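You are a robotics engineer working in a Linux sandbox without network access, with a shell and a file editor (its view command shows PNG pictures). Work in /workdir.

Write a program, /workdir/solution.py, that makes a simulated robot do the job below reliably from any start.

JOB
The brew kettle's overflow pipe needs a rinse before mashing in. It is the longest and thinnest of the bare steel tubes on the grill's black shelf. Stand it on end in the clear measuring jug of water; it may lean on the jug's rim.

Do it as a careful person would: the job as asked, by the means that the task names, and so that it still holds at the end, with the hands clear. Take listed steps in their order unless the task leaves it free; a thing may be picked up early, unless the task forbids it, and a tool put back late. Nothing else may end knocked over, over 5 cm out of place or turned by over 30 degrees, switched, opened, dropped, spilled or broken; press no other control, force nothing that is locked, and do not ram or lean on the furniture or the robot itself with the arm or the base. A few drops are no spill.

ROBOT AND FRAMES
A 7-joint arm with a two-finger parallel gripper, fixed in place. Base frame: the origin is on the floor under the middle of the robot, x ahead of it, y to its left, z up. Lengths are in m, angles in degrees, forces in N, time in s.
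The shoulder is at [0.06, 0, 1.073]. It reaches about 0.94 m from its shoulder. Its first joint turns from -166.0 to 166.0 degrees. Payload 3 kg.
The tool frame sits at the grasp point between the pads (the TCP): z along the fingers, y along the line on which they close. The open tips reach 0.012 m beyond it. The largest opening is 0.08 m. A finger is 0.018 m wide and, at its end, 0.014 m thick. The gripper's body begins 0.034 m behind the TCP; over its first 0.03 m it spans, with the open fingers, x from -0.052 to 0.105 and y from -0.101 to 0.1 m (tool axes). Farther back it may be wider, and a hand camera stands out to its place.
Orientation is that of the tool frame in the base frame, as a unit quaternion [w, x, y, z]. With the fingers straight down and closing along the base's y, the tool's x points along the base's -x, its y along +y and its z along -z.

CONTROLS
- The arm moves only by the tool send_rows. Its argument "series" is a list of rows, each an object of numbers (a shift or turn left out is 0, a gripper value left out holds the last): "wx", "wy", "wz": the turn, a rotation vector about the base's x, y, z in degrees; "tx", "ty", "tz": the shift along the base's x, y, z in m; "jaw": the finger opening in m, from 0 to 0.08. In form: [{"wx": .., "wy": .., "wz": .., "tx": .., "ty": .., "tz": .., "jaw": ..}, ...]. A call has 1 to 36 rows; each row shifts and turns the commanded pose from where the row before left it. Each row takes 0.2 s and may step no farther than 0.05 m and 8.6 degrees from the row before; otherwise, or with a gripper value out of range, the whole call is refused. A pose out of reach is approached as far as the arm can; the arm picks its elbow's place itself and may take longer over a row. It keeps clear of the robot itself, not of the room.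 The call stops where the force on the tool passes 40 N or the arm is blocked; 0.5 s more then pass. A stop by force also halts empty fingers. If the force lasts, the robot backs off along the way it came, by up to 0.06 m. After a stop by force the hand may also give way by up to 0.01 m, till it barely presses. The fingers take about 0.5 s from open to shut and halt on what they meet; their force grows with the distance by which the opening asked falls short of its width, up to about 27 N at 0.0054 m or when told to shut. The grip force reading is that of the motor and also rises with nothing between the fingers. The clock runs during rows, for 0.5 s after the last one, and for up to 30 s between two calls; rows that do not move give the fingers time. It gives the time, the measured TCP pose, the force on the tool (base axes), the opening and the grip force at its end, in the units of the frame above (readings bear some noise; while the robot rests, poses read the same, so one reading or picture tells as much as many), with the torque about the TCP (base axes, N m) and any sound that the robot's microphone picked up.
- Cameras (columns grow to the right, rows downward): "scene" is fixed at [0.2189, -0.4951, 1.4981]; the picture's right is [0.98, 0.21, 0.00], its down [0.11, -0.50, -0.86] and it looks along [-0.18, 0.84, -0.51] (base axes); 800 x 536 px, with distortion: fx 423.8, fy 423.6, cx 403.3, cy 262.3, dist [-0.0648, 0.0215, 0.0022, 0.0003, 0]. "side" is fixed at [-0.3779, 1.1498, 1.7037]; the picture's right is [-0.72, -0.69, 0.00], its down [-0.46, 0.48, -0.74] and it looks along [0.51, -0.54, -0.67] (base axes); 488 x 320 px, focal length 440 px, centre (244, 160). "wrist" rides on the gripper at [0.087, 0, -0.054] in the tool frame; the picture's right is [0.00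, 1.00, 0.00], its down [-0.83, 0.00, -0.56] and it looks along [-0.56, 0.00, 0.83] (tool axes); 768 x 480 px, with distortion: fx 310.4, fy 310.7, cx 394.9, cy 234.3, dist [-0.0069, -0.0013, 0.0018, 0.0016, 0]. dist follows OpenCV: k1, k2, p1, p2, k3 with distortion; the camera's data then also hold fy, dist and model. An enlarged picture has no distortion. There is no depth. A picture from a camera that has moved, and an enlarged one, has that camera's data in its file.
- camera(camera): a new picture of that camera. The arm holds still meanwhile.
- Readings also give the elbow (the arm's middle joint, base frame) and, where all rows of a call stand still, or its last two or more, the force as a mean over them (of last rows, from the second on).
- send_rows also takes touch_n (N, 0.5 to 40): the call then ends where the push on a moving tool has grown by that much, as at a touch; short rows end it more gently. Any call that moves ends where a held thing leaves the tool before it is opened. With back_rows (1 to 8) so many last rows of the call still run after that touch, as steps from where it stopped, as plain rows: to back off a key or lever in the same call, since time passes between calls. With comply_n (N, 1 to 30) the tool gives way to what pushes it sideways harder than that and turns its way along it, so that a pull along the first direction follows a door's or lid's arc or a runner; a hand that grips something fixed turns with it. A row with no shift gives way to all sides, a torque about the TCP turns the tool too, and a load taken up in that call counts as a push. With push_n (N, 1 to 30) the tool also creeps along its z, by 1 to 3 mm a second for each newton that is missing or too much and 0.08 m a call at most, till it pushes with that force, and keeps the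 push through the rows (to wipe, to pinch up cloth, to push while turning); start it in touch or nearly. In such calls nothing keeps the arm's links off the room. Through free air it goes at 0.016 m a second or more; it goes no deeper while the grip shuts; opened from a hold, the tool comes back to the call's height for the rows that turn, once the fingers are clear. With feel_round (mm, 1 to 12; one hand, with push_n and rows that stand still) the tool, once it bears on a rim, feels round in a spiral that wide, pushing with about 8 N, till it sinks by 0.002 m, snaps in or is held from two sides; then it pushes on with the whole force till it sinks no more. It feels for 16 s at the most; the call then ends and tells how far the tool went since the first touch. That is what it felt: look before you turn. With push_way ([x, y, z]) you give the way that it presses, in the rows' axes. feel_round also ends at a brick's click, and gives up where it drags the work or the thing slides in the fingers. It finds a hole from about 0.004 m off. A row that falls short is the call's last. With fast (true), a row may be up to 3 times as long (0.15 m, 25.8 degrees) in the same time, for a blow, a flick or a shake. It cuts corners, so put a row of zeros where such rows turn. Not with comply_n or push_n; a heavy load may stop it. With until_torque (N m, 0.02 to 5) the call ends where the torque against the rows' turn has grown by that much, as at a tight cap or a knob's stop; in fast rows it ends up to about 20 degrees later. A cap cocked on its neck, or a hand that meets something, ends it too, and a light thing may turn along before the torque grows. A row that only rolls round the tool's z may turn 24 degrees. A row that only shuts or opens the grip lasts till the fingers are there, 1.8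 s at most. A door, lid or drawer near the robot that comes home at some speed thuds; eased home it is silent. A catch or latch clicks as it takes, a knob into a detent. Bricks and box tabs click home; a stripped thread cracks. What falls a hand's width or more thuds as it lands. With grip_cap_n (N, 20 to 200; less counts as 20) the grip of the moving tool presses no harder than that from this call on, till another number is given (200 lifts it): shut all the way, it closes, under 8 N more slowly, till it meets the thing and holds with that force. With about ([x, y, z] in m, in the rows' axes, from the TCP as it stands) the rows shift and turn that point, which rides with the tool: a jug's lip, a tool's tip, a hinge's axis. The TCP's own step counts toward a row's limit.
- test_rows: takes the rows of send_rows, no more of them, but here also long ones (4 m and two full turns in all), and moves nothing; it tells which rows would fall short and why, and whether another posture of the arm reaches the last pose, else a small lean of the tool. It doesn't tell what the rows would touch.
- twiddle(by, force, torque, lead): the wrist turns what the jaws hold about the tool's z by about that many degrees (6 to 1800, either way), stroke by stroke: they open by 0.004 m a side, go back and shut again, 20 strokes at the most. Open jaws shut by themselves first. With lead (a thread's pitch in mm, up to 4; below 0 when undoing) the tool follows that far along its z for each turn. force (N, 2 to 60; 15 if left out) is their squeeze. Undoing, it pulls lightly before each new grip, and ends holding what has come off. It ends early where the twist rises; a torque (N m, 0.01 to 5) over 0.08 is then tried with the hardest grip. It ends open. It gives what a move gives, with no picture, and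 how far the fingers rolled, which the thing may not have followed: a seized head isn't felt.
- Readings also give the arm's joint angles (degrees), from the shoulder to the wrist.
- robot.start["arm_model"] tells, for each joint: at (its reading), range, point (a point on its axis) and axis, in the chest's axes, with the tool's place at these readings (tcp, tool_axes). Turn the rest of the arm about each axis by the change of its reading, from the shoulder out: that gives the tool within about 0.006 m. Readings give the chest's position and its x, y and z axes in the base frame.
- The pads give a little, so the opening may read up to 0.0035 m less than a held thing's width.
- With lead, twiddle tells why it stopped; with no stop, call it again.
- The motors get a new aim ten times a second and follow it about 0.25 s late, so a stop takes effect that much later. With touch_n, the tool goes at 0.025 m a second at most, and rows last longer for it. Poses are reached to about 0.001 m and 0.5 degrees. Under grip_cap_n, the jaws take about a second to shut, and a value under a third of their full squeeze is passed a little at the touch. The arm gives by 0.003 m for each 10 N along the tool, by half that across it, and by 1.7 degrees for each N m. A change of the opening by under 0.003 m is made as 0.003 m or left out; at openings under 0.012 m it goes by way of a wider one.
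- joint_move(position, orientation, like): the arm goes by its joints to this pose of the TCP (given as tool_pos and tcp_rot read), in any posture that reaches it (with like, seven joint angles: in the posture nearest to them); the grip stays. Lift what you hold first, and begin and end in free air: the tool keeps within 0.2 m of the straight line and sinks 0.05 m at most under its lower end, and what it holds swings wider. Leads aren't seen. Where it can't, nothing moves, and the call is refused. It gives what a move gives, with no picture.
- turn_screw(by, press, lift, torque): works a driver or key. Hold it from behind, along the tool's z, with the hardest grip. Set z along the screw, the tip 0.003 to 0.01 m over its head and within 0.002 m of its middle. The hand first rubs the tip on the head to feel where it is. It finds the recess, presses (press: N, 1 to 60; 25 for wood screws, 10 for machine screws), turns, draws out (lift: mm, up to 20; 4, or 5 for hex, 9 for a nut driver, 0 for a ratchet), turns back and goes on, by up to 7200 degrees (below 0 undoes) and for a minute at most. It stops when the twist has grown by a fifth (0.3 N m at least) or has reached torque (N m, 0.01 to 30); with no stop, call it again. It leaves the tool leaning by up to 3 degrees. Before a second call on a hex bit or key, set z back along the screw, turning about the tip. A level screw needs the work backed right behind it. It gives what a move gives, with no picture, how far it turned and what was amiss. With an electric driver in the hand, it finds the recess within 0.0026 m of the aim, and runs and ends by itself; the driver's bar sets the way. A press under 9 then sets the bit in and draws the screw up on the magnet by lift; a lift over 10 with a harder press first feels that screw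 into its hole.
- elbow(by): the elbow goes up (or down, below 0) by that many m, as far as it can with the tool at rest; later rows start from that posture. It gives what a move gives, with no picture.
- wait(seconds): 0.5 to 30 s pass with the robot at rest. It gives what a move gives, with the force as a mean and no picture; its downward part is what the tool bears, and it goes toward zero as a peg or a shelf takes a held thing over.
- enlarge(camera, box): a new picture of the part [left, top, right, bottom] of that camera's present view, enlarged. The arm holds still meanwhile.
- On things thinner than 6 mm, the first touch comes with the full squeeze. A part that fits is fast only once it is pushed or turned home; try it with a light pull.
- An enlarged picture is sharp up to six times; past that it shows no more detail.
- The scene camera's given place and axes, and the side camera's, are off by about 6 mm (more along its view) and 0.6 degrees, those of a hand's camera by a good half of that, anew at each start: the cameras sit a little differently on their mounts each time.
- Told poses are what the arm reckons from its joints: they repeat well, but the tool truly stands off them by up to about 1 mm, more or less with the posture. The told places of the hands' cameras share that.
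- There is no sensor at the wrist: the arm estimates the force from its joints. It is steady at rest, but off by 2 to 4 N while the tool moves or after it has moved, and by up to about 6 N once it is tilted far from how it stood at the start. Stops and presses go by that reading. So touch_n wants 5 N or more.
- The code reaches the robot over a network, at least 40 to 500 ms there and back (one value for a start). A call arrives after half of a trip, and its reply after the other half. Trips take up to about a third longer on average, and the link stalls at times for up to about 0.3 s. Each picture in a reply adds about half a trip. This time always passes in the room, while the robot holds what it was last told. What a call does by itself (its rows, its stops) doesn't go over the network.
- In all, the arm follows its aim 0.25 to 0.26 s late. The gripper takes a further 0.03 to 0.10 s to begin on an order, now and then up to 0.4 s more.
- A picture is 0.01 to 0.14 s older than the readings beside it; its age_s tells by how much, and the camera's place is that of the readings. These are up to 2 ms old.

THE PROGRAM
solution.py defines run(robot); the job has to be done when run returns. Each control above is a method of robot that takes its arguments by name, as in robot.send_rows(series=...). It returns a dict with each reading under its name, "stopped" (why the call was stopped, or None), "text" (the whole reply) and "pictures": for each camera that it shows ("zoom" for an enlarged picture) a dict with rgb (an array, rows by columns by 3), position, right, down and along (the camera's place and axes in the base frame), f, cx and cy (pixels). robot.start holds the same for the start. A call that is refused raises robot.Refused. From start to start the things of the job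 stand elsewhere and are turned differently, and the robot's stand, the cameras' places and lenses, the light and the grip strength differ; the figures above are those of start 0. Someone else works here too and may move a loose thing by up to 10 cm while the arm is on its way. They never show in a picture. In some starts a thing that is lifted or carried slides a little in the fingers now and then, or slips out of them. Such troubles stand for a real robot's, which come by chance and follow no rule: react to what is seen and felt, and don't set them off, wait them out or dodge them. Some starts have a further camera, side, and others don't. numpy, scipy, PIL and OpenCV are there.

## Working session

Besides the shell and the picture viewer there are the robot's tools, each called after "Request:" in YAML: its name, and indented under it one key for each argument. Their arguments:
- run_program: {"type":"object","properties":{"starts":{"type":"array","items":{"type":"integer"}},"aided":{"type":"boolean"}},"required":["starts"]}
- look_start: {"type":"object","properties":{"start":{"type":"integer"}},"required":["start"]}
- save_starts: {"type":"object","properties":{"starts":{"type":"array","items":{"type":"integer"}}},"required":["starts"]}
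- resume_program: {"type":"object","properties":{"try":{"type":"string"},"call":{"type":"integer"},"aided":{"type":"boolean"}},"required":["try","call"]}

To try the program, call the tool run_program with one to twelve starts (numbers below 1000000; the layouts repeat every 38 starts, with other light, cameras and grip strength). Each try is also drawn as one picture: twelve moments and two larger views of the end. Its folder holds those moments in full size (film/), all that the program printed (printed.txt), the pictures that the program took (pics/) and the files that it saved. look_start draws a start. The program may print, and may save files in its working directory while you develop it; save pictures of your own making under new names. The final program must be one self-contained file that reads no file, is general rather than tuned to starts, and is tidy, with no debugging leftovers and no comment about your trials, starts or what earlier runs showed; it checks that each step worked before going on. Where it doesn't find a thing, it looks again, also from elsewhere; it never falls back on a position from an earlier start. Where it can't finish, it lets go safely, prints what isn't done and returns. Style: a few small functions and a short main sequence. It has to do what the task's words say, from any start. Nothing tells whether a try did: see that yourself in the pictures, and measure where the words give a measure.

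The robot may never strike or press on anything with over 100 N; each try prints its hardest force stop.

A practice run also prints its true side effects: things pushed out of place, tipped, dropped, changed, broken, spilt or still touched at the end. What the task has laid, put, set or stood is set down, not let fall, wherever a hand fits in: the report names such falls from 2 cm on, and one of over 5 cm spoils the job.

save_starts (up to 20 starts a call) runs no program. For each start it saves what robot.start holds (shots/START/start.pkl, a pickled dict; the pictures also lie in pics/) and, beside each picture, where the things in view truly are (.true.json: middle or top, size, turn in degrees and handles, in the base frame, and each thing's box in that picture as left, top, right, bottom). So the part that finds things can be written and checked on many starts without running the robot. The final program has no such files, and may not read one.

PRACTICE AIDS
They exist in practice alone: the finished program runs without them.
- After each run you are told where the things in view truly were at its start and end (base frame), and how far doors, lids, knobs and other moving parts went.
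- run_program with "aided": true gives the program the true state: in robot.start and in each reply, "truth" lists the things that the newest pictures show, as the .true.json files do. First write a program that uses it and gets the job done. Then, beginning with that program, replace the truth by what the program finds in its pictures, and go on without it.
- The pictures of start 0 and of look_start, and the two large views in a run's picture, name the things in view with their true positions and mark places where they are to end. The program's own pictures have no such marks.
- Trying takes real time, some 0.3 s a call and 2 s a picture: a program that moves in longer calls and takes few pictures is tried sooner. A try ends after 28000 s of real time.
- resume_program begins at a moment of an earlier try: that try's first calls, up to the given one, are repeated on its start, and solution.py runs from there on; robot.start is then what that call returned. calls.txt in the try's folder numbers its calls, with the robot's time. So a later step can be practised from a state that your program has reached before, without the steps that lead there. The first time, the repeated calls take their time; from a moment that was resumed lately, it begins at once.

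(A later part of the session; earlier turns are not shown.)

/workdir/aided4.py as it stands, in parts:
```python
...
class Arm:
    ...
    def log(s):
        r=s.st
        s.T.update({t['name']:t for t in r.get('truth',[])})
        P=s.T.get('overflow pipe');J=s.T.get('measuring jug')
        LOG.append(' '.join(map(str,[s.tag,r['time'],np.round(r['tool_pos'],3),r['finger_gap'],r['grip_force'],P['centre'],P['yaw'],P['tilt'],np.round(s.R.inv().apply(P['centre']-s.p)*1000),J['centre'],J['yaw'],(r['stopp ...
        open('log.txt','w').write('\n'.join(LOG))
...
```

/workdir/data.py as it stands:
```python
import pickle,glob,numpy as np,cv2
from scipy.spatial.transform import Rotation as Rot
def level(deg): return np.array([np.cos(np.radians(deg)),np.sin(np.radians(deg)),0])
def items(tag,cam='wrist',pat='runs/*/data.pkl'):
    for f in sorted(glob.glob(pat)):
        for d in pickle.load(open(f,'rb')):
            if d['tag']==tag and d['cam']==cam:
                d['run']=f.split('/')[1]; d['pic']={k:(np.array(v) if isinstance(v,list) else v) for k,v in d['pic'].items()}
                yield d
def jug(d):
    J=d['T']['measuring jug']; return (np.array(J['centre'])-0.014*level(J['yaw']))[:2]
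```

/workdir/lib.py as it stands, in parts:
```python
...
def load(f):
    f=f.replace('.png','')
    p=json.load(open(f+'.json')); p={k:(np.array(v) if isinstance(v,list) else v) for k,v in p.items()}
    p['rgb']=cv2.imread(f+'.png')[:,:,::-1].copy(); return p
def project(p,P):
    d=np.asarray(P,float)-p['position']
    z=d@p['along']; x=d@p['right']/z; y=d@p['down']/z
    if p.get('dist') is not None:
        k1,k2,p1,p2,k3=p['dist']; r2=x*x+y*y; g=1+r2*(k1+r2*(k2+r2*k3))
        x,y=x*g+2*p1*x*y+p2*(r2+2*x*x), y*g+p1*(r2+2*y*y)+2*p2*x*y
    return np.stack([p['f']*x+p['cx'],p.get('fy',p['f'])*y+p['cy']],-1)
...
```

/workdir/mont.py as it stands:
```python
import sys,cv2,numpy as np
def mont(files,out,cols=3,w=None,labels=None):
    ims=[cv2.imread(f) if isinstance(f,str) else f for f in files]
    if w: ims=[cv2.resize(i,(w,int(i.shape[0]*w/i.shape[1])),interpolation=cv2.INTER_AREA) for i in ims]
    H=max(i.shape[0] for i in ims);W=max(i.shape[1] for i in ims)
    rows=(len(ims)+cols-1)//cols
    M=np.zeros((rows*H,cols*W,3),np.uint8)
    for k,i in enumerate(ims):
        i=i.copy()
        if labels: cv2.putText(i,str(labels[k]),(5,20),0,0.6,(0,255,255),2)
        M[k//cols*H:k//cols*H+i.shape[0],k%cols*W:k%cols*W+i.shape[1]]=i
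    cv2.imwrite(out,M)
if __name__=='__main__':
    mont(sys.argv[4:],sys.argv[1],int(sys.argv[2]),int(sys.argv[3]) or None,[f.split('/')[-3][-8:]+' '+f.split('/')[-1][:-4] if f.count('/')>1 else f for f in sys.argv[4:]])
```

```bash
cd /workdir && for s in 13 47; do grep -E '^(in|open|probe)' runs/017_start$s/log.txt | cut -c1-125; done; python3 - <<'E'
import cv2
from lib import *
from mont import mont
import pickle,os
# hand seen from the side camera, large
best=[]
for s in sorted(map(int,os.listdir('shots'))):
    st=pickle.load(open(f'shots/{s}/start.pkl','rb'))
    for c in('side','scene'):
        p=load(f'shots/{s}/pics/000_{c}.png'); h=np.array(st['tool_pos'])+[0,0,0.08]
        u=project(p,h); v=h-p['position']; H,W=p['rgb'].shape[:2]
        if v@p['along']>0 and 60<u[0]<W-60 and 60<u[1]<H-60: best.append((abs(v[1])/np.linalg.norm(v)*p['f']/np.linalg.norm(v),s,c,u))
best.sort(key=lambda b:-b[0]); ims=[]
for k,s,c,u in best[:4]:
    p=load(f'shots/{s}/pics/000_{c}.png'); im=cv2.getRectSubPix(p['rgb'],(220,220),tuple(map(float,u))); ims.append(cv2.resize(im,None,fx=1.8,fy=1.8,interpolation=cv2.INTER_CUBIC)[:,:,::-1])
mont(ims,'m.png',4)
E
```

```text
in 31.2 [0.163 0.663 0.891] 0.0112 41.1 [0.174, 0.696, 0.81] -99.0 157 [-87.   1.  10.] [0.195, 0.73, 0.762] 0.0  
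in 33.8 [0.163 0.671 0.878] 0.0112 41.2 [0.174, 0.705, 0.798] -99.0 157 [-87.   0.  10.] [0.195, 0.73, 0.762] 0.0 stopped in 
open 36.2 [0.163 0.67  0.878] 0.0342 0.0 [0.175, 0.7, 0.796] -113.0 154 [-87.   5.  11.] [0.195, 0.73, 0.762] 0.0  
probe 37.4 [0.163 0.671 0.875] 0.0342 0.1 [0.175, 0.7, 0.796] -113.0 154 [-84.   4.  12.] [0.195, 0.73, 0.762] 0.0  
probe 38.6 [0.164 0.672 0.872] 0.0342 0.0 [0.175, 0.7, 0.796] -113.0 154 [-81.   4.  11.] [0.195, 0.73, 0.762] 0.0  
probe 39.8 [0.163 0.673 0.87 ] 0.0342 0.1 [0.175, 0.7, 0.796] -113.0 154 [-78.   4.  11.] [0.195, 0.73, 0.762] 0.0  
probe 41.0 [0.163 0.674 0.867] 0.0342 0.0 [0.175, 0.7, 0.796] -113.0 154 [-75.   4.  11.] [0.195, 0.73, 0.762] 0.0  
probe 42.2 [0.164 0.676 0.864] 0.0342 0.0 [0.175, 0.7, 0.796] -113.0 154 [-72.   4.  11.] [0.195, 0.73, 0.762] 0.0  
probe 43.4 [0.164 0.677 0.861] 0.0342 0.1 [0.175, 0.7, 0.796] -113.0 154 [-69.   5.  11.] [0.195, 0.73, 0.762] 0.0  
probe 44.6 [0.163 0.677 0.858] 0.0342 0.1 [0.175, 0.7, 0.796] -113.0 154 [-66.   3.  11.] [0.195, 0.73, 0.762] 0.0  
probe 45.8 [0.164 0.679 0.855] 0.0342 0.0 [0.175, 0.7, 0.796] -113.0 154 [-63.   4.  11.] [0.195, 0.73, 0.762] 0.0  
probe 47.0 [0.163 0.67  0.878] 0.0342 0.0 [0.175, 0.7, 0.796] -113.0 154 [-87.   4.  11.] [0.195, 0.73, 0.762] 0.0  
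in 30.7 [0.299 0.646 0.891] 0.0115 20.2 [0.306, 0.68, 0.808] -90.0 157 [-90.   1.   7.] [0.293, 0.714, 0.762] -176.0  
in 33.0 [0.3   0.651 0.88 ] 0.0115 19.7 [0.306, 0.687, 0.798] -90.0 157 [-90.  -0.   6.] [0.293, 0.714, 0.762] -176.0 stopped
open 35.9 [0.298 0.65  0.88 ] 0.0335 0.0 [0.303, 0.687, 0.795] -61.0 153 [-92.  -0.   5.] [0.293, 0.714, 0.762] -176.0  
probe 37.1 [0.299 0.652 0.877] 0.0335 0.1 [0.303, 0.687, 0.795] -61.0 153 [-89.  -0.   4.] [0.293, 0.714, 0.762] -176.0  
probe 38.2 [0.299 0.653 0.874] 0.0335 0.0 [0.303, 0.687, 0.795] -61.0 153 [-86.  -0.   4.] [0.293, 0.714, 0.762] -176.0  
probe 39.4 [0.299 0.654 0.872] 0.0335 0.1 [0.303, 0.687, 0.795] -61.0 153 [-84.  -1.   4.] [0.293, 0.714, 0.762] -176.0  
probe 40.6 [0.298 0.655 0.869] 0.0335 0.1 [0.303, 0.687, 0.795] -61.0 153 [-80.  -0.   5.] [0.293, 0.714, 0.762] -176.0  
probe 41.8 [0.299 0.656 0.867] 0.0335 0.1 [0.303, 0.687, 0.795] -61.0 153 [-78.   0.   4.] [0.293, 0.714, 0.762] -176.0  
probe 42.9 [0.299 0.657 0.864] 0.0335 0.0 [0.303, 0.687, 0.795] -61.0 153 [-75.  -0.   4.] [0.293, 0.714, 0.762] -176.0  
probe 44.1 [0.299 0.659 0.861] 0.0335 0.1 [0.303, 0.687, 0.795] -61.0 153 [-72.  -0.   4.] [0.293, 0.714, 0.762] -176.0  
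probe 45.2 [0.299 0.66  0.857] 0.0335 0.1 [0.303, 0.687, 0.795] -61.0 153 [-68.  -1.   4.] [0.293, 0.714, 0.762] -176.0  
probe 46.4 [0.299 0.65  0.879] 0.0335 0.1 [0.303, 0.687, 0.795] -61.0 153 [-92.  -0.   4.] [0.293, 0.714, 0.762] -176.0  
```

View /workdir/m.png

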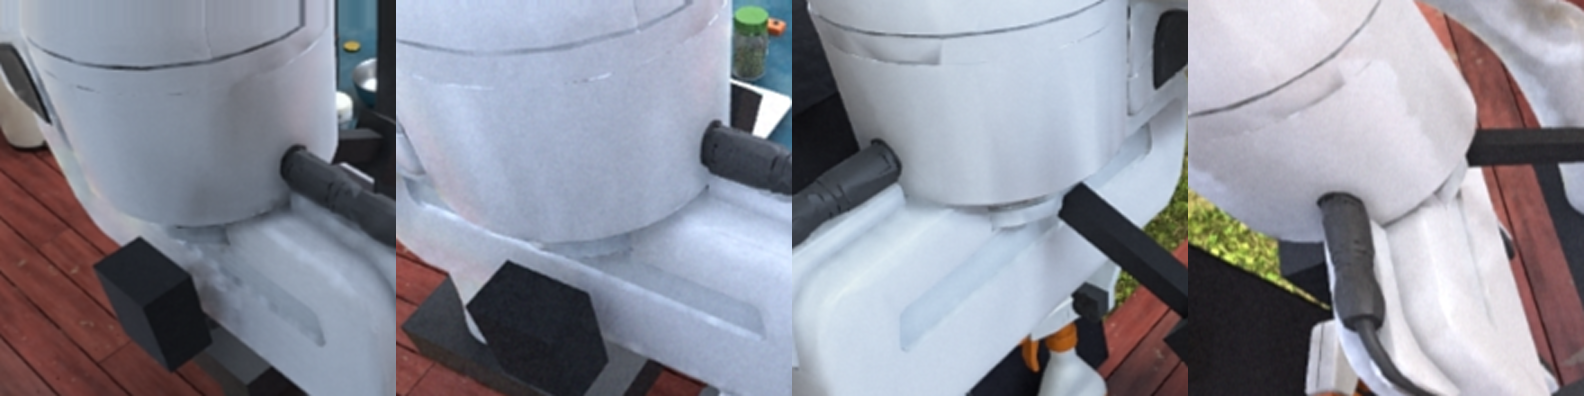

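```bash
cd /workdir && cat > vis.py <<'E'
import cv2
import numpy as np
from scipy.ndimage import map_coordinates, uniform_filter1d

SHELF = 0.69
LENGTH, RADIUS = 0.22, 0.006
RIM, RIM_Z = 0.0592, SHELF + 0.145
UP = np.array([0.0, 0.0, 1.0])

def unit(v):
    return v / np.linalg.norm(v, axis=-1, keepdims=True)

def level(degrees):
    a = np.radians(degrees)
    return np.stack([np.cos(a), np.sin(a), 0 * a], -1)

def grid(*axes):
    return np.stack(np.meshgrid(*axes, indexing="ij"), -1)

def span(half, step):
    return np.arange(-half, half + step / 2, step)

class View:
    def __init__(self, pic, shift=0):
        self.pic = pic
        self.eye = np.array(pic["position"]) + shift
        self.axes = np.array([pic["right"], pic["down"], pic["along"]])
        self.image = np.log(cv2.GaussianBlur(pic["rgb"].mean(axis=2), (0, 0), 0.6) + 8)

    def at(self, points):
        pic = self.pic
        x, y, z = np.moveaxis((points - self.eye) @ self.axes.T, -1, 0)
        x, y = x / z, y / z
        k1, k2, p1, p2, k3 = pic.get("dist", [0] * 5)
        r2 = x * x + y * y
        gain = 1 + r2 * (k1 + r2 * (k2 + r2 * k3))
        col = pic["cx"] + pic["f"] * (x * gain + 2 * p1 * x * y + p2 * (r2 + 2 * x * x))
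        row = pic["cy"] + pic.get("fy", pic["f"]) * (y * gain + 2 * p2 * x * y + p1 * (r2 + 2 * y * y))
        return map_coordinates(self.image, [row, col], order=1, cval=np.nan)

def clip(a, lo, hi): return np.clip(np.nan_to_num(a), lo, hi)

def spot_pipe(view, reach=0.36, step=0.002, dbg=False):
    """Long bright ridge."""
    centre = np.r_[view.eye[:2], SHELF + RADIUS]
    found = []
    n = round(LENGTH / step)
    for heading in np.arange(-90, 90, 1.5):
        points = centre + grid(span(reach, step), span(reach, step)) @ level(np.array([heading, heading + 90]))
        b = uniform_filter1d(np.nan_to_num(view.at(points)), 3, axis=0)
        core = uniform_filter1d(b, 3, axis=1)
        ridge = np.clip(core - np.maximum(np.roll(b, 3, 1), np.roll(b, -3, 1)), -0.1, 0.2) / 0.2
        body = uniform_filter1d(ridge, n, axis=0)
        tail = np.maximum(uniform_filter1d(ridge, 15, axis=0), 0)
        score = body - 0.25 * (np.roll(tail, n // 2 + 8, 0) + np.roll(tail, -n // 2 - 8, 0))
        best = np.unravel_index(score.argmax(), score.shape)
        found.append((score[best], points[best], heading))
    if dbg: return found
    return max(found, key=lambda f: f[0])

def spot_jug(view, near, reach, step):
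    centres = np.r_[near[:2], RIM_Z] + grid(span(reach, step), span(reach, step), [0])[:, :, 0]
    score = 0
    for out in level(np.arange(0, 360, 5.0)):
        inside, rim, outside = (view.at(centres + r * out) for r in (RIM - 0.0022, RIM, RIM + 0.0022))
        score += clip(rim - np.maximum(inside, outside), -0.03, 0.06) / 0.06 / 72
    best = np.unravel_index(score.argmax(), score.shape)
    return score[best], centres[best], score
E
cat > tv1.py <<'E'
from data import *; from vis import *; import time
from multiprocessing import Pool
def f(d):
    t=time.time(); v=View(d['pic']); F=spot_pipe(v,dbg=True); s,c,h=max(F,key=lambda f:f[0]); T=np.array(d['T']['overflow pipe']['centre'])
    o=max((f for f in F if np.linalg.norm(f[1]-T)>0.04),key=lambda f:f[0])
    return f"{d['run']} {d['tag']} {s:.2f} {np.round((c-T)[:2]*1000)} {h} | {o[0]:.2f} {np.round(o[1][:2],2)} {o[2]} {time.time()-t:.1f}s"
if __name__=='__main__':
    D=[d for t in('survey','closeA') for d in items(t)]
    for l in Pool().map(f,D): print(l)
E
nproc; python3 tv1.py
```

```text
2
015_start23 survey 0.95 [347.  26.] -90.0 | 0.95 [0.5  0.66] -90.0 1.6s
015_start31 survey 0.96 [ 340. -188.] -90.0 | 0.96 [0.49 0.45] -90.0 1.4s
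015_start37 survey 0.93 [343. -93.] -87.0 | 0.93 [0.5 0.5] -87.0 1.7s
015_start39 survey 1.00 [367. -86.] -87.0 | 1.00 [0.47 0.55] -87.0 1.5s
015_start40 survey 0.99 [336.   4.] -87.0 | 0.99 [0.49 0.59] -87.0 1.6s
015_start41 survey 0.96 [344.  17.] -90.0 | 0.96 [0.5  0.66] -90.0 1.4s
015_start42 survey 0.96 [344. -97.] -88.5 | 0.96 [0.5  0.49] -88.5 1.6s
015_start43 survey 0.95 [360.  32.] -90.0 | 0.95 [0.46 0.67] -90.0 1.5s
015_start45 survey 0.93 [ 345. -127.] -88.5 | 0.93 [0.5  0.46] -88.5 1.6s
015_start47 survey 0.90 [ 354. -101.] 88.5 | 0.90 [0.51 0.49] 88.5 1.4s
015_start48 survey 0.97 [363. -88.] -87.0 | 0.97 [0.47 0.5 ] -87.0 1.5s
015_start55 survey 0.98 [-269.  434.] -13.5 | 0.98 [-0.12  1.07] -13.5 1.5s
016_start23 survey 1.00 [321.  17.] -90.0 | 1.00 [0.48 0.65] -90.0 1.6s
016_start31 survey 0.98 [350. -82.] -87.0 | 0.98 [0.5  0.56] -87.0 1.4s
016_start33 survey 0.98 [323. -65.] -88.5 | 0.98 [0.48 0.57] -88.5 1.6s
016_start41 survey 0.93 [-2. -3.] -15.0 | 0.93 [0.51 0.65] -90.0 1.5s
016_start44 survey 0.97 [ 430. -259.] -85.5 | 0.97 [0.58 0.33] -85.5 1.5s
016_start46 survey 0.92 [-3.  1.] -15.0 | 0.92 [0.51 0.56] -87.0 1.6s
016_start47 survey 0.96 [365. -10.] -90.0 | 0.96 [0.52 0.58] -90.0 1.5s
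016_start80 survey 1.00 [ 6. -2.] -16.5 | 0.94 [0.51 0.49] -87.0 1.5s
016_start23 closeA 1.00 [-4.  4.] -16.5 | 0.66 [-0.04  0.29] -90.0 1.5s
016_start31 closeA 0.99 [-8.  0.] -16.5 | 0.86 [-0.22  0.3 ] -3.0 1.5s
016_start33 closeA 0.97 [2. 1.] -16.5 | 0.71 [-0.2   0.29] -1.5 1.5s
016_start41 closeA 0.93 [-2. -4.] -15.0 | 0.86 [-0.22  0.3 ] -3.0 1.4s
016_start44 closeA 0.95 [4. 3.] -16.5 | 0.81 [-0.22  0.25] -3.0 1.4s
016_start46 closeA 0.96 [-0. -1.] -15.0 | 0.82 [-0.22  0.3 ] -3.0 1.5s
016_start47 closeA 0.93 [-2. -4.] -15.0 | 0.74 [-0.21  0.24] -1.5 1.5s
016_start80 closeA 1.00 [ 1. -4.] -16.5 | 0.80 [-0.22  0.25] -3.0 1.5s
```

```bash
cd /workdir && python3 - <<'E'
s=open('vis.py').read()
s=s.replace("        best = np.unravel_index(score.argmax(), score.shape)\n        found","        score *= (np.abs(points[..., :2] - [0.18, 0.65]) < [0.21, 0.4]).all(axis=-1)\n        best = np.unravel_index(score.argmax(), score.shape)\n        found")
open('vis.py','w').write(s)
E
python3 tv1.py; cat > tv2.py <<'E'
from data import *; from vis import *; import time
from multiprocessing import Pool
def f(d):
    t=time.time(); v=View(d['pic']); T=jug(d); s,c,S=spot_jug(v,np.array([0.2,0.68]),0.25,0.002)
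    G=np.array([0.2,0.68])+grid(span(.25,.002),span(.25,.002)); o=(S*(np.linalg.norm(G-c[:2],axis=-1)>0.012)); b=np.unravel_index(o.argmax(),o.shape)
    return f"{d['run']} {d['tag']} {s:.2f} {np.round((c[:2]-T)*1000)} | {o[b]:.2f} {np.round((G[b]-T)*1000)} {time.time()-t:.1f}s"
if __name__=='__main__':
    D=[d for t in('survey','look','end2') for d in items(t)]
    for l in Pool().map(f,D): print(l)
E
python3 tv2.py
```

```text
015_start23 survey 0.91 [-1.  2.] -15.0 | 0.63 [0.32 0.29] 87.0 1.6s
015_start31 survey 0.90 [-7. -3.] -15.0 | 0.61 [0.29 1.04] -78.0 1.5s
015_start37 survey 0.91 [-4. -8.] -15.0 | 0.49 [0.24 0.55] -18.0 1.5s
015_start39 survey 0.97 [-3.  6.] -16.5 | 0.57 [0.07 0.65] -13.5 1.6s
015_start40 survey 0.91 [-3.  0.] -15.0 | 0.61 [0.3  0.26] 79.5 1.7s
015_start41 survey 0.90 [-2. -3.] -15.0 | 0.60 [0.3  1.04] -78.0 1.5s
015_start42 survey 0.91 [1. 4.] -15.0 | 0.56 [0.3  0.25] 79.5 1.5s
015_start43 survey 0.94 [-7.  0.] -15.0 | 0.57 [0.14 0.63] -13.5 1.6s
015_start45 survey 0.90 [ 1. -0.] -15.0 | 0.54 [0.3  0.26] 79.5 1.5s
015_start47 survey 0.86 [-1. -4.] -15.0 | 0.54 [0.23 1.01] -34.5 1.5s
015_start48 survey 0.96 [3. 2.] -15.0 | 0.62 [0.33 0.69] -90.0 1.5s
015_start55 survey 0.93 [-1.  1.] -15.0 | 0.68 [0.32 0.27] 85.5 1.5s
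016_start23 survey 0.91 [-6.  4.] -15.0 | 0.67 [0.38 0.74] -90.0 1.6s
016_start31 survey 0.96 [-10.  -2.] -15.0 | 0.60 [0.38 0.77] -90.0 1.6s
016_start33 survey 0.91 [ 3. -2.] -15.0 | 0.68 [0.38 0.75] -88.5 1.6s
016_start41 survey 0.93 [-2. -3.] -15.0 | 0.57 [0.2  0.62] -13.5 1.6s
016_start44 survey 0.90 [4. 2.] -15.0 | 0.43 [0.32 0.31] 78.0 1.5s
016_start46 survey 0.92 [-3.  1.] -15.0 | 0.53 [0.32 0.29] 85.5 1.5s
016_start47 survey 0.94 [-1. -6.] -15.0 | 0.42 [0.32 0.27] 73.5 1.6s
016_start80 survey 1.00 [ 6. -2.] -16.5 | 0.72 [0.2  0.58] -18.0 1.5s
016_start23 closeA 1.00 [-4.  4.] -16.5 | 0.65 [0.39 0.68] -90.0 1.6s
016_start31 closeA 0.99 [-8.  0.] -16.5 | 0.75 [0.38 0.47] 75.0 1.6s
016_start33 closeA 0.97 [2. 1.] -16.5 | 0.66 [0.02 0.29] 54.0 1.6s
016_start41 closeA 0.93 [-2. -4.] -15.0 | 0.62 [0.38 0.67] -90.0 1.6s
016_start44 closeA 0.95 [4. 3.] -16.5 | 0.58 [0.38 0.63] -90.0 1.4s
016_start46 closeA 0.96 [-0. -1.] -15.0 | 0.57 [0.22 0.62] -13.5 1.4s
016_start47 closeA 0.93 [-2. -4.] -15.0 | 0.66 [0.31 0.99] -78.0 1.4s
016_start80 closeA 1.00 [ 1. -4.] -16.5 | 0.79 [0.2  0.57] -18.0 1.5s
015_start23 survey 0.28 [ -49. -266.] | 0.18 [ -69. -220.] 0.6s
015_start31 survey 0.07 [ -59. -218.] | 0.06 [-9. -2.] 0.6s
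015_start37 survey 0.42 [-7. -2.] | 0.17 [ -51. -242.] 0.6s
015_start39 survey 0.25 [-1.  6.] | 0.09 [-117. -260.] 0.6s
015_start40 survey 0.09 [-10.   3.] | 0.08 [ -88. -211.] 0.6s
015_start41 survey 0.11 [ -94. -230.] | 0.08 [-124. -262.] 0.6s
015_start42 survey 0.14 [-1.  4.] | 0.03 [-167. -208.] 0.6s
015_start43 survey 0.60 [-4.  2.] | 0.06 [-260.   52.] 0.6s
015_start45 survey 0.24 [-3.  1.] | 0.11 [-289.  137.] 0.6s
015_start47 survey 0.65 [ 3. -3.] | 0.05 [-321.  125.] 0.6s
015_start48 survey 0.09 [-1.  2.] | 0.08 [-213.  106.] 0.6s
015_start55 survey 0.14 [-3.  2.] | 0.09 [ -49. -220.] 0.6s
016_start23 survey 0.16 [ -29. -238.] | 0.15 [ -35. -266.] 0.6s
016_start31 survey 0.23 [-7.  0.] | 0.04 [ -51. -248.] 0.6s
016_start33 survey 0.40 [-1.  2.] | 0.09 [ -37. -268.] 0.6s
016_start41 survey 0.15 [-2. -2.] | 0.11 [-110. -218.] 0.6s
016_start44 survey 0.09 [ -79. -187.] | 0.07 [ -79. -199.] 0.6s
016_start46 survey 0.24 [-1.  0.] | -0.00 [-11.  -6.] 0.6s
016_start47 survey 0.79 [ 3. -3.] | 0.03 [  85. -127.] 0.6s
016_start80 survey 0.09 [-113. -206.] | 0.08 [ 3. -2.] 0.6s
016_start23 look 0.13 [ -39. -210.] | 0.13 [ -21. -238.] 0.6s
016_start31 look 0.34 [3. 0.] | 0.05 [ -63. -224.] 0.6s
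016_start33 look 0.40 [-3. -4.] | 0.13 [ -29. -214.] 0.6s
016_start41 look 0.30 [-2.  4.] | 0.10 [-100. -232.] 0.6s
016_start44 look 0.10 [-1. -5.] | 0.08 [ -47. -209.] 0.6s
016_start46 look 0.22 [-3.  0.] | 0.09 [-191.   76.] 0.6s
016_start47 look 0.57 [-1.  5.] | 0.06 [-221.   75.] 0.6s
016_start80 look 0.18 [-3. -2.] | 0.07 [ -97. -244.] 0.6s
016_start23 end2 0.43 [ 1. -4.] | 0.20 [ -21. -182.] 0.6s
016_start31 end2 0.30 [3. 0.] | 0.10 [-189.  116.] 0.6s
016_start33 end2 0.55 [-3. -4.] | 0.10 [ -41. -170.] 0.6s
016_start41 end2 0.25 [-2.  2.] | 0.06 [ -64. -172.] 0.5s
016_start44 end2 0.13 [ 1. -7.] | 0.07 [  99. -189.] 0.5s
016_start46 end2 0.19 [-3.  0.] | 0.07 [ 113. -314.] 0.5s
016_start47 end2 0.35 [-2.  4.] | 0.03 [-228. -168.] 0.5s
016_start80 end2 0.13 [-3.  0.] | 0.06 [-283. -290.] 0.6s
```

```bash
cd /workdir && python3 - <<'E'
from data import *; from vis import *; from mont import mont
ims=[];lab=[]
for t in('survey','look','end2'):
  for d in items(t,pat='runs/016*/data.pkl'):
    v=View(d['pic']); s,c,S=spot_jug(v,jug(d),0.009,0.0005)
    r=np.arange(0.045,0.075,0.00025); a=np.arange(0,360,0.75)
    b=v.at(c+r[:,None,None]*level(a)[None]); b=np.nan_to_num(b,nan=3)
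    im=np.clip((b-2.8)/2.7*255,0,255).astype(np.uint8); im=cv2.cvtColor(im,cv2.COLOR_GRAY2BGR); im[60,::20]=(0,0,255)
    ims.append(im); lab.append(d['run'][-2:]+t+' %.2f'%s)
ims=[ims[i+8*k] for i in range(8) for k in range(3)]; lab=[lab[i+8*k] for i in range(8) for k in range(3)]
mont(ims,'m.png',3,None,lab)
E
```

```text
(no output)
```

View /workdir/m.png

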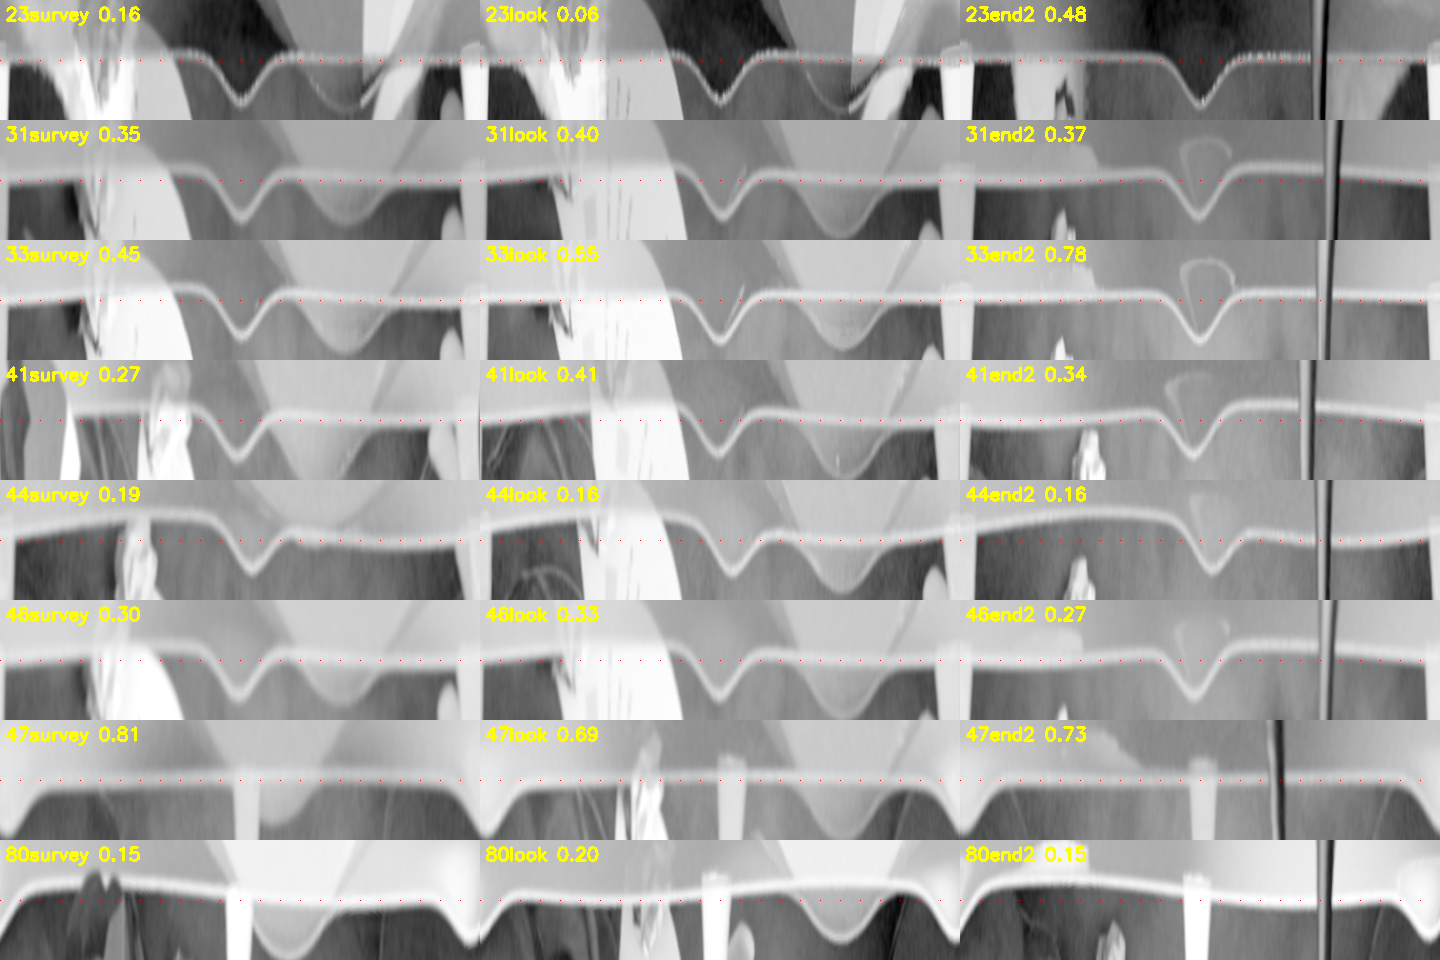

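```bash
cd /workdir && cat > tv2.py <<'E'
from data import *; from vis import *; import time,sys
from multiprocessing import Pool
def rimscore(view, near, reach, step, mode):
    centres = np.r_[near[:2], RIM_Z] + grid(span(reach, step), span(reach, step), [0])[:, :, 0]
    radii=np.arange(0.0535,0.063,0.001)
    score = 0
    for out in level(np.arange(0, 360, 7.5)):
        b=view.at(centres[:,:,None]+radii[:,None]*out)
        i,m,o=b[...,:-6],b[...,3:-3],b[...,6:]
        if mode==0: e=clip(m-np.maximum(i,o),-0.03,0.06)/0.06
        if mode==1: e=clip(m-(i+o)/2,-0.1,0.1)/0.1
        if mode==2: e=(clip(m-i,-0.05,0.05)/0.05+clip(m-o,-0.2,0.2)/0.2)/2
        if mode==3: e=clip(m-np.maximum(i,o),0,0.04)/0.04*0.5+clip(m-o,-0.2,0.2)/0.2*0.5
        score += e/48
    return score.max(-1),centres
def f(d):
    v=View(d['pic']); T=jug(d); out=f"{d['run'][-2:]} {d['tag']:6}"
    for mode in range(4):
        S,G=rimscore(v,np.array([0.2,0.68]),0.24,0.002,mode); D=np.linalg.norm(G[...,:2]-T,axis=-1)
        a=np.unravel_index((S*(D<0.012)).argmax(),S.shape); b=np.unravel_index((S*(D>0.02)).argmax(),S.shape)
        out+=f" | {S[a]:.2f} {S[b]:.2f} {np.round((G[a][:2]-T)*1000).astype(int)}"
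    return out
if __name__=='__main__':
    D=[d for t in('survey','look','end2') for d in items(t)]
    for l in Pool().map(f,D): print(l)
E
python3 tv2.py
```

```text
23 survey | 0.18 0.30 [-3  4] | 0.48 0.45 [-3  6] | 0.43 0.41 [-3  4] | 0.30 0.36 [-3  4]
31 survey | 0.35 0.16 [-9 -2] | 0.62 0.38 [-9 -2] | 0.58 0.31 [-9 -2] | 0.46 0.31 [-9 -2]
37 survey | 0.62 0.25 [-7 -4] | 0.75 0.41 [-7 -2] | 0.73 0.37 [-7 -4] | 0.66 0.35 [-7 -4]
39 survey | 0.55 0.22 [-1  6] | 0.86 0.43 [-1  6] | 0.75 0.35 [-1  6] | 0.60 0.34 [-1  6]
40 survey | 0.62 0.19 [-10   1] | 0.72 0.44 [-8  1] | 0.67 0.32 [-10   1] | 0.68 0.33 [-10   1]
41 survey | 0.39 0.20 [-2 -4] | 0.64 0.40 [-2 -4] | 0.54 0.32 [-2 -4] | 0.50 0.33 [-2 -4]
42 survey | 0.54 0.15 [-1  2] | 0.68 0.40 [1 2] | 0.62 0.32 [-1  2] | 0.63 0.27 [-1  2]
43 survey | 0.60 0.14 [-4  2] | 0.82 0.34 [-4  2] | 0.69 0.30 [-4  2] | 0.69 0.31 [-4  2]
45 survey | 0.67 0.15 [-3 -1] | 0.83 0.38 [-3 -1] | 0.74 0.33 [-3 -1] | 0.80 0.30 [-3 -1]
47 survey | 0.69 0.13 [ 3 -3] | 0.75 0.40 [ 5 -3] | 0.70 0.30 [ 3 -3] | 0.75 0.29 [ 3 -3]
48 survey | 0.55 0.19 [-1 -2] | 0.86 0.35 [-1 -2] | 0.71 0.27 [-1 -2] | 0.65 0.31 [-1 -2]
55 survey | 0.37 0.23 [-3  0] | 0.73 0.42 [-3  0] | 0.62 0.36 [-3  0] | 0.50 0.37 [-3  0]
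23 survey | 0.23 0.26 [-3  4] | 0.51 0.45 [-1  4] | 0.48 0.42 [-3  4] | 0.31 0.37 [-3  4]
31 survey | 0.56 0.16 [-7 -2] | 0.77 0.34 [-7 -2] | 0.70 0.33 [-7 -2] | 0.57 0.30 [-9 -2]
33 survey | 0.59 0.28 [-1  2] | 0.79 0.43 [-1  2] | 0.72 0.36 [-1  2] | 0.63 0.37 [-1  2]
41 survey | 0.46 0.16 [-2 -4] | 0.66 0.40 [-2 -4] | 0.61 0.34 [-2 -4] | 0.54 0.37 [-2 -4]
44 survey | 0.78 0.21 [-3  1] | 0.89 0.38 [-3  1] | 0.86 0.35 [-3  1] | 0.82 0.37 [-3  1]
46 survey | 0.58 0.13 [-1  0] | 0.80 0.37 [-1  0] | 0.74 0.28 [-1  0] | 0.65 0.28 [-1  0]
47 survey | 0.82 0.09 [ 3 -3] | 0.89 0.41 [ 5 -3] | 0.83 0.28 [ 3 -3] | 0.85 0.31 [ 3 -3]
80 survey | 0.55 0.21 [ 3 -4] | 0.80 0.38 [ 3 -4] | 0.68 0.31 [ 3 -4] | 0.72 0.33 [ 3 -4]
23 look   | 0.02 0.26 [-3 -4] | 0.51 0.40 [ 1 -2] | 0.30 0.33 [ 1 -2] | 0.21 0.38 [-3 -4]
31 look   | 0.48 0.20 [ 3 -2] | 0.82 0.40 [3 0] | 0.70 0.32 [3 0] | 0.59 0.32 [3 0]
33 look   | 0.55 0.21 [-3 -4] | 0.74 0.50 [-3 -4] | 0.68 0.32 [-3 -4] | 0.56 0.37 [-3 -4]
41 look   | 0.54 0.15 [-2  2] | 0.85 0.43 [-2  4] | 0.67 0.33 [-2  2] | 0.60 0.38 [-2  4]
44 look   | 0.49 0.19 [-1 -7] | 0.73 0.42 [ 1 -7] | 0.65 0.29 [-1 -7] | 0.59 0.31 [-1 -7]
46 look   | 0.47 0.12 [-3 -2] | 0.78 0.42 [-3 -2] | 0.68 0.27 [-3 -2] | 0.57 0.30 [-3 -2]
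47 look   | 0.66 0.09 [-1  5] | 0.82 0.45 [-1  5] | 0.76 0.29 [-1  5] | 0.72 0.31 [-1  5]
80 look   | 0.79 0.15 [-3  0] | 0.91 0.40 [-3  0] | 0.88 0.31 [-3  0] | 0.82 0.35 [-3  0]
23 end2   | 0.40 0.24 [ 1 -4] | 0.65 0.41 [ 1 -4] | 0.59 0.38 [ 1 -4] | 0.45 0.36 [ 1 -4]
31 end2   | 0.79 0.18 [3 0] | 0.84 0.44 [3 0] | 0.82 0.30 [3 0] | 0.82 0.31 [3 0]
33 end2   | 0.74 0.21 [-3 -4] | 0.75 0.54 [-3 -4] | 0.77 0.36 [-3 -4] | 0.78 0.37 [-3 -4]
41 end2   | 0.80 0.20 [-2  4] | 0.79 0.46 [-2  4] | 0.81 0.33 [-2  4] | 0.81 0.35 [-2  4]
44 end2   | 0.78 0.19 [ 1 -3] | 0.83 0.42 [-1 -3] | 0.82 0.32 [ 1 -3] | 0.81 0.34 [ 1 -3]
46 end2   | 0.71 0.14 [-3 -2] | 0.81 0.39 [-3  0] | 0.77 0.29 [-3 -2] | 0.79 0.30 [-3 -2]
47 end2   | 0.64 0.12 [-2  4] | 0.83 0.38 [0 4] | 0.75 0.29 [-2  4] | 0.75 0.32 [0 4]
80 end2   | 0.62 0.12 [-3  2] | 0.86 0.45 [-3  2] | 0.74 0.31 [-3  2] | 0.74 0.35 [-3  2]
```

```bash
cd /workdir && cat > tv2.py <<'E'
from data import *; from vis import *; import time,sys
from multiprocessing import Pool
from scipy.ndimage import gaussian_filter
from scipy.signal import fftconvolve
def rimscore(view, near, reach, step, eps, sig, w):
    pts = np.r_[near[:2], RIM_Z] + grid(span(reach, step), span(reach, step), [0])[:, :, 0]
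    gx,gy=np.nan_to_num(np.gradient(view.at(pts)))
    g=gx+1j*gy
    grain=gaussian_filter(g*g,sig)/(gaussian_filter(abs(g)**2,sig)+eps**2)
    o=grid(span(0.07,step),span(0.07,step))@[1,1j]
    ring=np.exp(-((abs(o)-0.0588)/w)**2); 
    return fftconvolve(grain,ring*np.exp(-2j*np.angle(o))/ring.sum(),'same').real,pts
def f(d):
    v=View(d['pic']); T=jug(d); out=f"{d['run'][-2:]} {d['tag']:6}"
    for par in [(0.01,1,0.0015),(0.02,1,0.0015),(0.04,1,0.0015),(0.02,0.6,0.002)]:
        S,G=rimscore(v,np.array([0.2,0.68]),0.33,0.001,*par); D=np.linalg.norm(G[...,:2]-T,axis=-1)
        a=np.unravel_index((S*(D<0.012)).argmax(),S.shape); b=np.unravel_index((S*(D>0.02)).argmax(),S.shape)
        out+=f" | {S[a]:.2f} {S[b]:.2f} {np.round((G[a][:2]-T)*1000).astype(int)}"
    return out
if __name__=='__main__':
    D=[d for t in('survey','look','end2') for d in items(t) if d['run'][-2:] in('23','31','41','80','47','33')]
    for l in Pool().map(f,D): print(l)
E
python3 tv2.py
```

```text
23 survey | 0.64 0.46 [-3  4] | 0.63 0.45 [-3  4] | 0.58 0.43 [-2  4] | 0.60 0.42 [-2  4]
31 survey | 0.65 0.50 [-9 -4] | 0.62 0.47 [-9 -3] | 0.54 0.41 [-9 -3] | 0.59 0.44 [-8 -3]
41 survey | 0.62 0.48 [ 0 -5] | 0.60 0.46 [ 0 -5] | 0.54 0.41 [ 0 -5] | 0.57 0.44 [ 0 -5]
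47 survey | 0.80 0.50 [ 5 -3] | 0.77 0.47 [ 6 -3] | 0.70 0.43 [ 6 -3] | 0.73 0.45 [ 5 -3]
23 survey | 0.74 0.57 [-2  4] | 0.72 0.55 [-2  4] | 0.67 0.51 [-2  4] | 0.69 0.52 [-2  4]
31 survey | 0.83 0.50 [-7 -4] | 0.80 0.50 [-8 -3] | 0.72 0.46 [-7 -3] | 0.78 0.48 [-7 -3]
33 survey | 0.83 0.50 [0 0] | 0.80 0.49 [0 1] | 0.75 0.47 [0 1] | 0.78 0.47 [0 1]
41 survey | 0.61 0.50 [-1 -5] | 0.59 0.49 [-1 -5] | 0.54 0.46 [-1 -5] | 0.57 0.47 [-1 -5]
47 survey | 0.83 0.53 [ 6 -3] | 0.81 0.53 [ 6 -3] | 0.73 0.49 [ 6 -3] | 0.77 0.50 [ 5 -3]
80 survey | 0.81 0.51 [ 4 -5] | 0.80 0.49 [ 4 -5] | 0.77 0.44 [ 3 -5] | 0.77 0.46 [ 3 -5]
23 look   | 0.72 0.46 [ 1 -3] | 0.70 0.45 [ 1 -3] | 0.65 0.42 [ 1 -3] | 0.67 0.42 [ 1 -3]
31 look   | 0.83 0.50 [ 2 -2] | 0.81 0.47 [ 3 -2] | 0.74 0.42 [ 3 -2] | 0.78 0.44 [ 3 -2]
33 look   | 0.82 0.44 [-4 -4] | 0.79 0.43 [-4 -4] | 0.73 0.41 [-3 -4] | 0.76 0.41 [-3 -4]
41 look   | 0.85 0.47 [-3  2] | 0.83 0.45 [-2  2] | 0.77 0.41 [-2  2] | 0.79 0.43 [-2  2]
47 look   | 0.81 0.50 [1 4] | 0.78 0.46 [1 4] | 0.71 0.39 [1 4] | 0.74 0.42 [1 4]
80 look   | 0.85 0.54 [-1 -1] | 0.84 0.52 [-1 -1] | 0.82 0.48 [-1 -1] | 0.80 0.49 [-1 -1]
23 end2   | 0.74 0.47 [-1 -4] | 0.73 0.47 [-1 -4] | 0.69 0.44 [ 0 -4] | 0.69 0.43 [ 0 -4]
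31 end2   | 0.80 0.51 [ 1 -1] | 0.78 0.49 [2 0] | 0.75 0.43 [3 0] | 0.76 0.45 [3 0]
33 end2   | 0.80 0.46 [-5 -4] | 0.78 0.45 [-4 -3] | 0.75 0.43 [-4 -3] | 0.75 0.43 [-4 -3]
41 end2   | 0.80 0.48 [-3  3] | 0.79 0.47 [-3  4] | 0.76 0.43 [-2  4] | 0.77 0.44 [-2  4]
47 end2   | 0.77 0.55 [0 4] | 0.75 0.52 [0 4] | 0.70 0.46 [1 4] | 0.73 0.48 [0 4]
80 end2   | 0.81 0.60 [-1  2] | 0.80 0.58 [-1  2] | 0.78 0.52 [-1  2] | 0.76 0.53 [-2  2]
```

```bash
cd /workdir && sed -i 's|    return fftconvolve(grain,ring\*np.exp(-2j\*np.angle(o))/ring.sum(),.same.).real,pts|    k=K; return fftconvolve(abs(grain)*np.exp(1j*k*np.angle(grain)),ring*np.exp(-2j*k*np.angle(o))/ring.sum(),"same").real,pts|; s|def rimscore(view, near, reach, step, eps, sig, w):|def rimscore(view, near, reach, step, eps, sig, w, K):|; s|for par in .*:|for par in [(0.01,1,0.0015,2),(0.01,1,0.0015,3),(0.01,1,0.0015,4),(0.01,1.5,0.0015,5)]:|' tv2.py && python3 tv2.py
```

```text
23 survey | 0.50 0.34 [-2  4] | 0.36 0.27 [-2  4] | 0.35 0.23 [-2  4] | 0.28 0.25 [-2  7]
31 survey | 0.58 0.37 [-7 -3] | 0.49 0.24 [-9 -3] | 0.46 0.21 [-9 -3] | 0.38 0.21 [-9 -3]
41 survey | 0.50 0.40 [-1 -5] | 0.44 0.28 [ 0 -4] | 0.34 0.23 [-2 -4] | 0.36 0.24 [-3 -4]
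47 survey | 0.71 0.39 [ 6 -3] | 0.67 0.26 [ 5 -3] | 0.62 0.23 [ 5 -3] | 0.62 0.26 [ 4 -3]
23 survey | 0.59 0.37 [-2  4] | 0.45 0.28 [-2  4] | 0.33 0.23 [-2  5] | 0.25 0.23 [-4  4]
31 survey | 0.72 0.40 [-8 -3] | 0.63 0.33 [-7 -3] | 0.57 0.22 [-7 -2] | 0.52 0.20 [-8 -2]
33 survey | 0.73 0.41 [0 1] | 0.64 0.32 [0 1] | 0.57 0.26 [0 1] | 0.52 0.22 [-1  1]
41 survey | 0.59 0.42 [-2 -5] | 0.49 0.32 [-2 -5] | 0.41 0.25 [-2 -5] | 0.43 0.24 [-2 -5]
47 survey | 0.78 0.43 [ 5 -3] | 0.76 0.28 [ 4 -3] | 0.70 0.25 [ 4 -3] | 0.68 0.22 [ 4 -3]
80 survey | 0.71 0.45 [ 3 -4] | 0.62 0.26 [ 3 -5] | 0.62 0.25 [ 0 -4] | 0.60 0.23 [ 1 -3]
23 look   | 0.56 0.35 [ 1 -3] | 0.44 0.30 [ 1 -4] | 0.36 0.26 [ 2 -3] | 0.31 0.21 [ 0 -2]
31 look   | 0.72 0.31 [ 3 -2] | 0.62 0.23 [ 3 -2] | 0.57 0.21 [ 3 -1] | 0.53 0.20 [ 3 -1]
33 look   | 0.70 0.35 [-3 -4] | 0.62 0.28 [-3 -4] | 0.57 0.27 [-3 -4] | 0.51 0.23 [-4 -4]
41 look   | 0.75 0.32 [-2  3] | 0.67 0.24 [-1  3] | 0.61 0.19 [-2  3] | 0.57 0.18 [-2  3]
47 look   | 0.74 0.30 [0 4] | 0.68 0.22 [0 4] | 0.62 0.19 [-1  4] | 0.60 0.20 [-1  4]
80 look   | 0.76 0.32 [-2 -1] | 0.66 0.24 [-2 -1] | 0.59 0.23 [-3  0] | 0.52 0.23 [-3  1]
23 end2   | 0.73 0.31 [ 0 -4] | 0.59 0.24 [ 0 -4] | 0.54 0.21 [ 0 -5] | 0.47 0.24 [-1 -5]
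31 end2   | 0.78 0.32 [3 0] | 0.70 0.26 [5 0] | 0.69 0.28 [4 0] | 0.62 0.23 [ 3 -1]
33 end2   | 0.78 0.29 [-3 -3] | 0.68 0.26 [-2 -3] | 0.68 0.21 [-2 -4] | 0.59 0.23 [-3 -3]
41 end2   | 0.77 0.28 [-3  3] | 0.67 0.22 [0 4] | 0.67 0.21 [-1  3] | 0.60 0.22 [-2  3]
47 end2   | 0.78 0.34 [-1  4] | 0.70 0.26 [-1  3] | 0.68 0.18 [-1  4] | 0.64 0.20 [-2  3]
80 end2   | 0.77 0.39 [-3  3] | 0.69 0.24 [-3  2] | 0.69 0.23 [-3  3] | 0.63 0.20 [-3  2]
```

```bash
cd /workdir && cat > tv2.py <<'E'
from data import *; from vis import *; import time,sys
from multiprocessing import Pool
from scipy.ndimage import gaussian_filter
from scipy.signal import fftconvolve
def slope(a):
    x,y=np.gradient(a); return x+1j*y
def rimscore(view, near, reach, step, wt, eh, w, sig):
    pts = np.r_[near[:2], RIM_Z] + grid(span(reach, step), span(reach, step), [0])[:, :, 0]
    g=np.nan_to_num(slope(view.at(pts)))
    grain=gaussian_filter(g*g,1)/(gaussian_filter(abs(g)**2,1)+0.01**2)
    h=-gaussian_filter(slope(g),sig); h=h/(abs(h)+eh)
    field=(1-wt)*grain+wt*h
    o=grid(span(0.07,step),span(0.07,step))@[1,1j]
    out=[]
    for r in (0.057,0.058,0.059,0.060):
        ring=np.exp(-((abs(o)-r)/w)**2)
        out.append(fftconvolve(field,ring*np.exp(-2j*np.angle(o))/ring.sum(),"same").real)
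    return np.max(out,0),pts
def f(d):
    v=View(d['pic']); T=jug(d); out=f"{d['run'][-2:]} {d['tag']:6}"
    for par in [(1,0.005,0.001,0.5),(0.5,0.005,0.001,0.5),(0.5,0.005,0.001,1.0)]:
        S,G=rimscore(v,np.array([0.2,0.68]),0.33,0.001,*par); D=np.linalg.norm(G[...,:2]-T,axis=-1)
        a=np.unravel_index((S*(D<0.012)).argmax(),S.shape); b=np.unravel_index((S*(D>0.02)).argmax(),S.shape)
        out+=f" | {S[a]:.2f} {S[b]:.2f} {np.round((G[a][:2]-T)*1000).astype(int)}"
    return out+str(np.round((G[b][:2]-T)*1000).astype(int))
if __name__=='__main__':
    D=[d for t in('survey','look','end2') for d in items(t) if d['run'][-2:] in('23','31','41','80','47','33')]
    for l in Pool().map(f,D): print(l)
E
python3 tv2.py
```

```text
23 survey | 0.36 0.29 [-2  5] | 0.49 0.35 [-2  5] | 0.50 0.36 [-2  5][-240   62]
31 survey | 0.52 0.30 [-8 -2] | 0.57 0.34 [-8 -2] | 0.58 0.35 [-8 -2][-242   58]
41 survey | 0.47 0.28 [-1 -4] | 0.54 0.32 [-1 -4] | 0.54 0.34 [-1 -4][-102 -278]
47 survey | 0.69 0.29 [ 5 -2] | 0.75 0.37 [ 5 -2] | 0.75 0.38 [ 5 -2][-314   95]
23 survey | 0.37 0.26 [-2  5] | 0.53 0.38 [-2  5] | 0.55 0.38 [-2  5][-225   73]
31 survey | 0.64 0.27 [-7 -2] | 0.72 0.36 [-7 -2] | 0.73 0.37 [-7 -2][-229   74]
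33 survey | 0.60 0.29 [0 2] | 0.70 0.34 [0 2] | 0.73 0.35 [0 2][-237  119]
41 survey | 0.52 0.27 [-1 -4] | 0.58 0.38 [-1 -4] | 0.58 0.38 [-1 -4][-268   61]
47 survey | 0.77 0.30 [ 4 -3] | 0.81 0.40 [ 5 -3] | 0.81 0.40 [ 4 -3][-313  159]
80 survey | 0.70 0.31 [ 2 -4] | 0.74 0.39 [ 2 -4] | 0.75 0.39 [ 2 -4][-312  135]
23 look   | 0.39 0.24 [ 0 -2] | 0.55 0.31 [ 0 -2] | 0.57 0.33 [ 0 -2][ -43 -266]
31 look   | 0.63 0.23 [3 0] | 0.72 0.34 [3 0] | 0.73 0.35 [ 3 -1][ -28 -258]
33 look   | 0.59 0.23 [-3 -3] | 0.70 0.31 [-3 -3] | 0.73 0.32 [-4 -3][ -47 -262]
41 look   | 0.62 0.26 [-2  3] | 0.73 0.32 [-2  3] | 0.76 0.35 [-2  3][ -67 -258]
47 look   | 0.72 0.30 [0 4] | 0.76 0.36 [0 4] | 0.77 0.38 [0 4][ -85 -247]
80 look   | 0.75 0.22 [-3  0] | 0.80 0.37 [-3  0] | 0.82 0.37 [-3  0][-117 -250]
23 end2   | 0.45 0.24 [ 0 -4] | 0.59 0.30 [ 0 -4] | 0.61 0.32 [ 0 -4][ -43 -228]
31 end2   | 0.63 0.25 [4 0] | 0.71 0.33 [3 0] | 0.74 0.35 [3 0][ -40 -223]
33 end2   | 0.59 0.25 [-3 -4] | 0.69 0.30 [-3 -4] | 0.71 0.31 [-4 -4][ -44 -223]
41 end2   | 0.62 0.25 [-2  4] | 0.71 0.34 [-2  4] | 0.74 0.36 [-2  4][ -77 -222]
47 end2   | 0.72 0.25 [-1  3] | 0.74 0.38 [0 3] | 0.76 0.39 [-1  3][ -86 -208]
80 end2   | 0.70 0.26 [-3  2] | 0.75 0.38 [-3  2] | 0.76 0.39 [-3  3][ -95 -219]
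```

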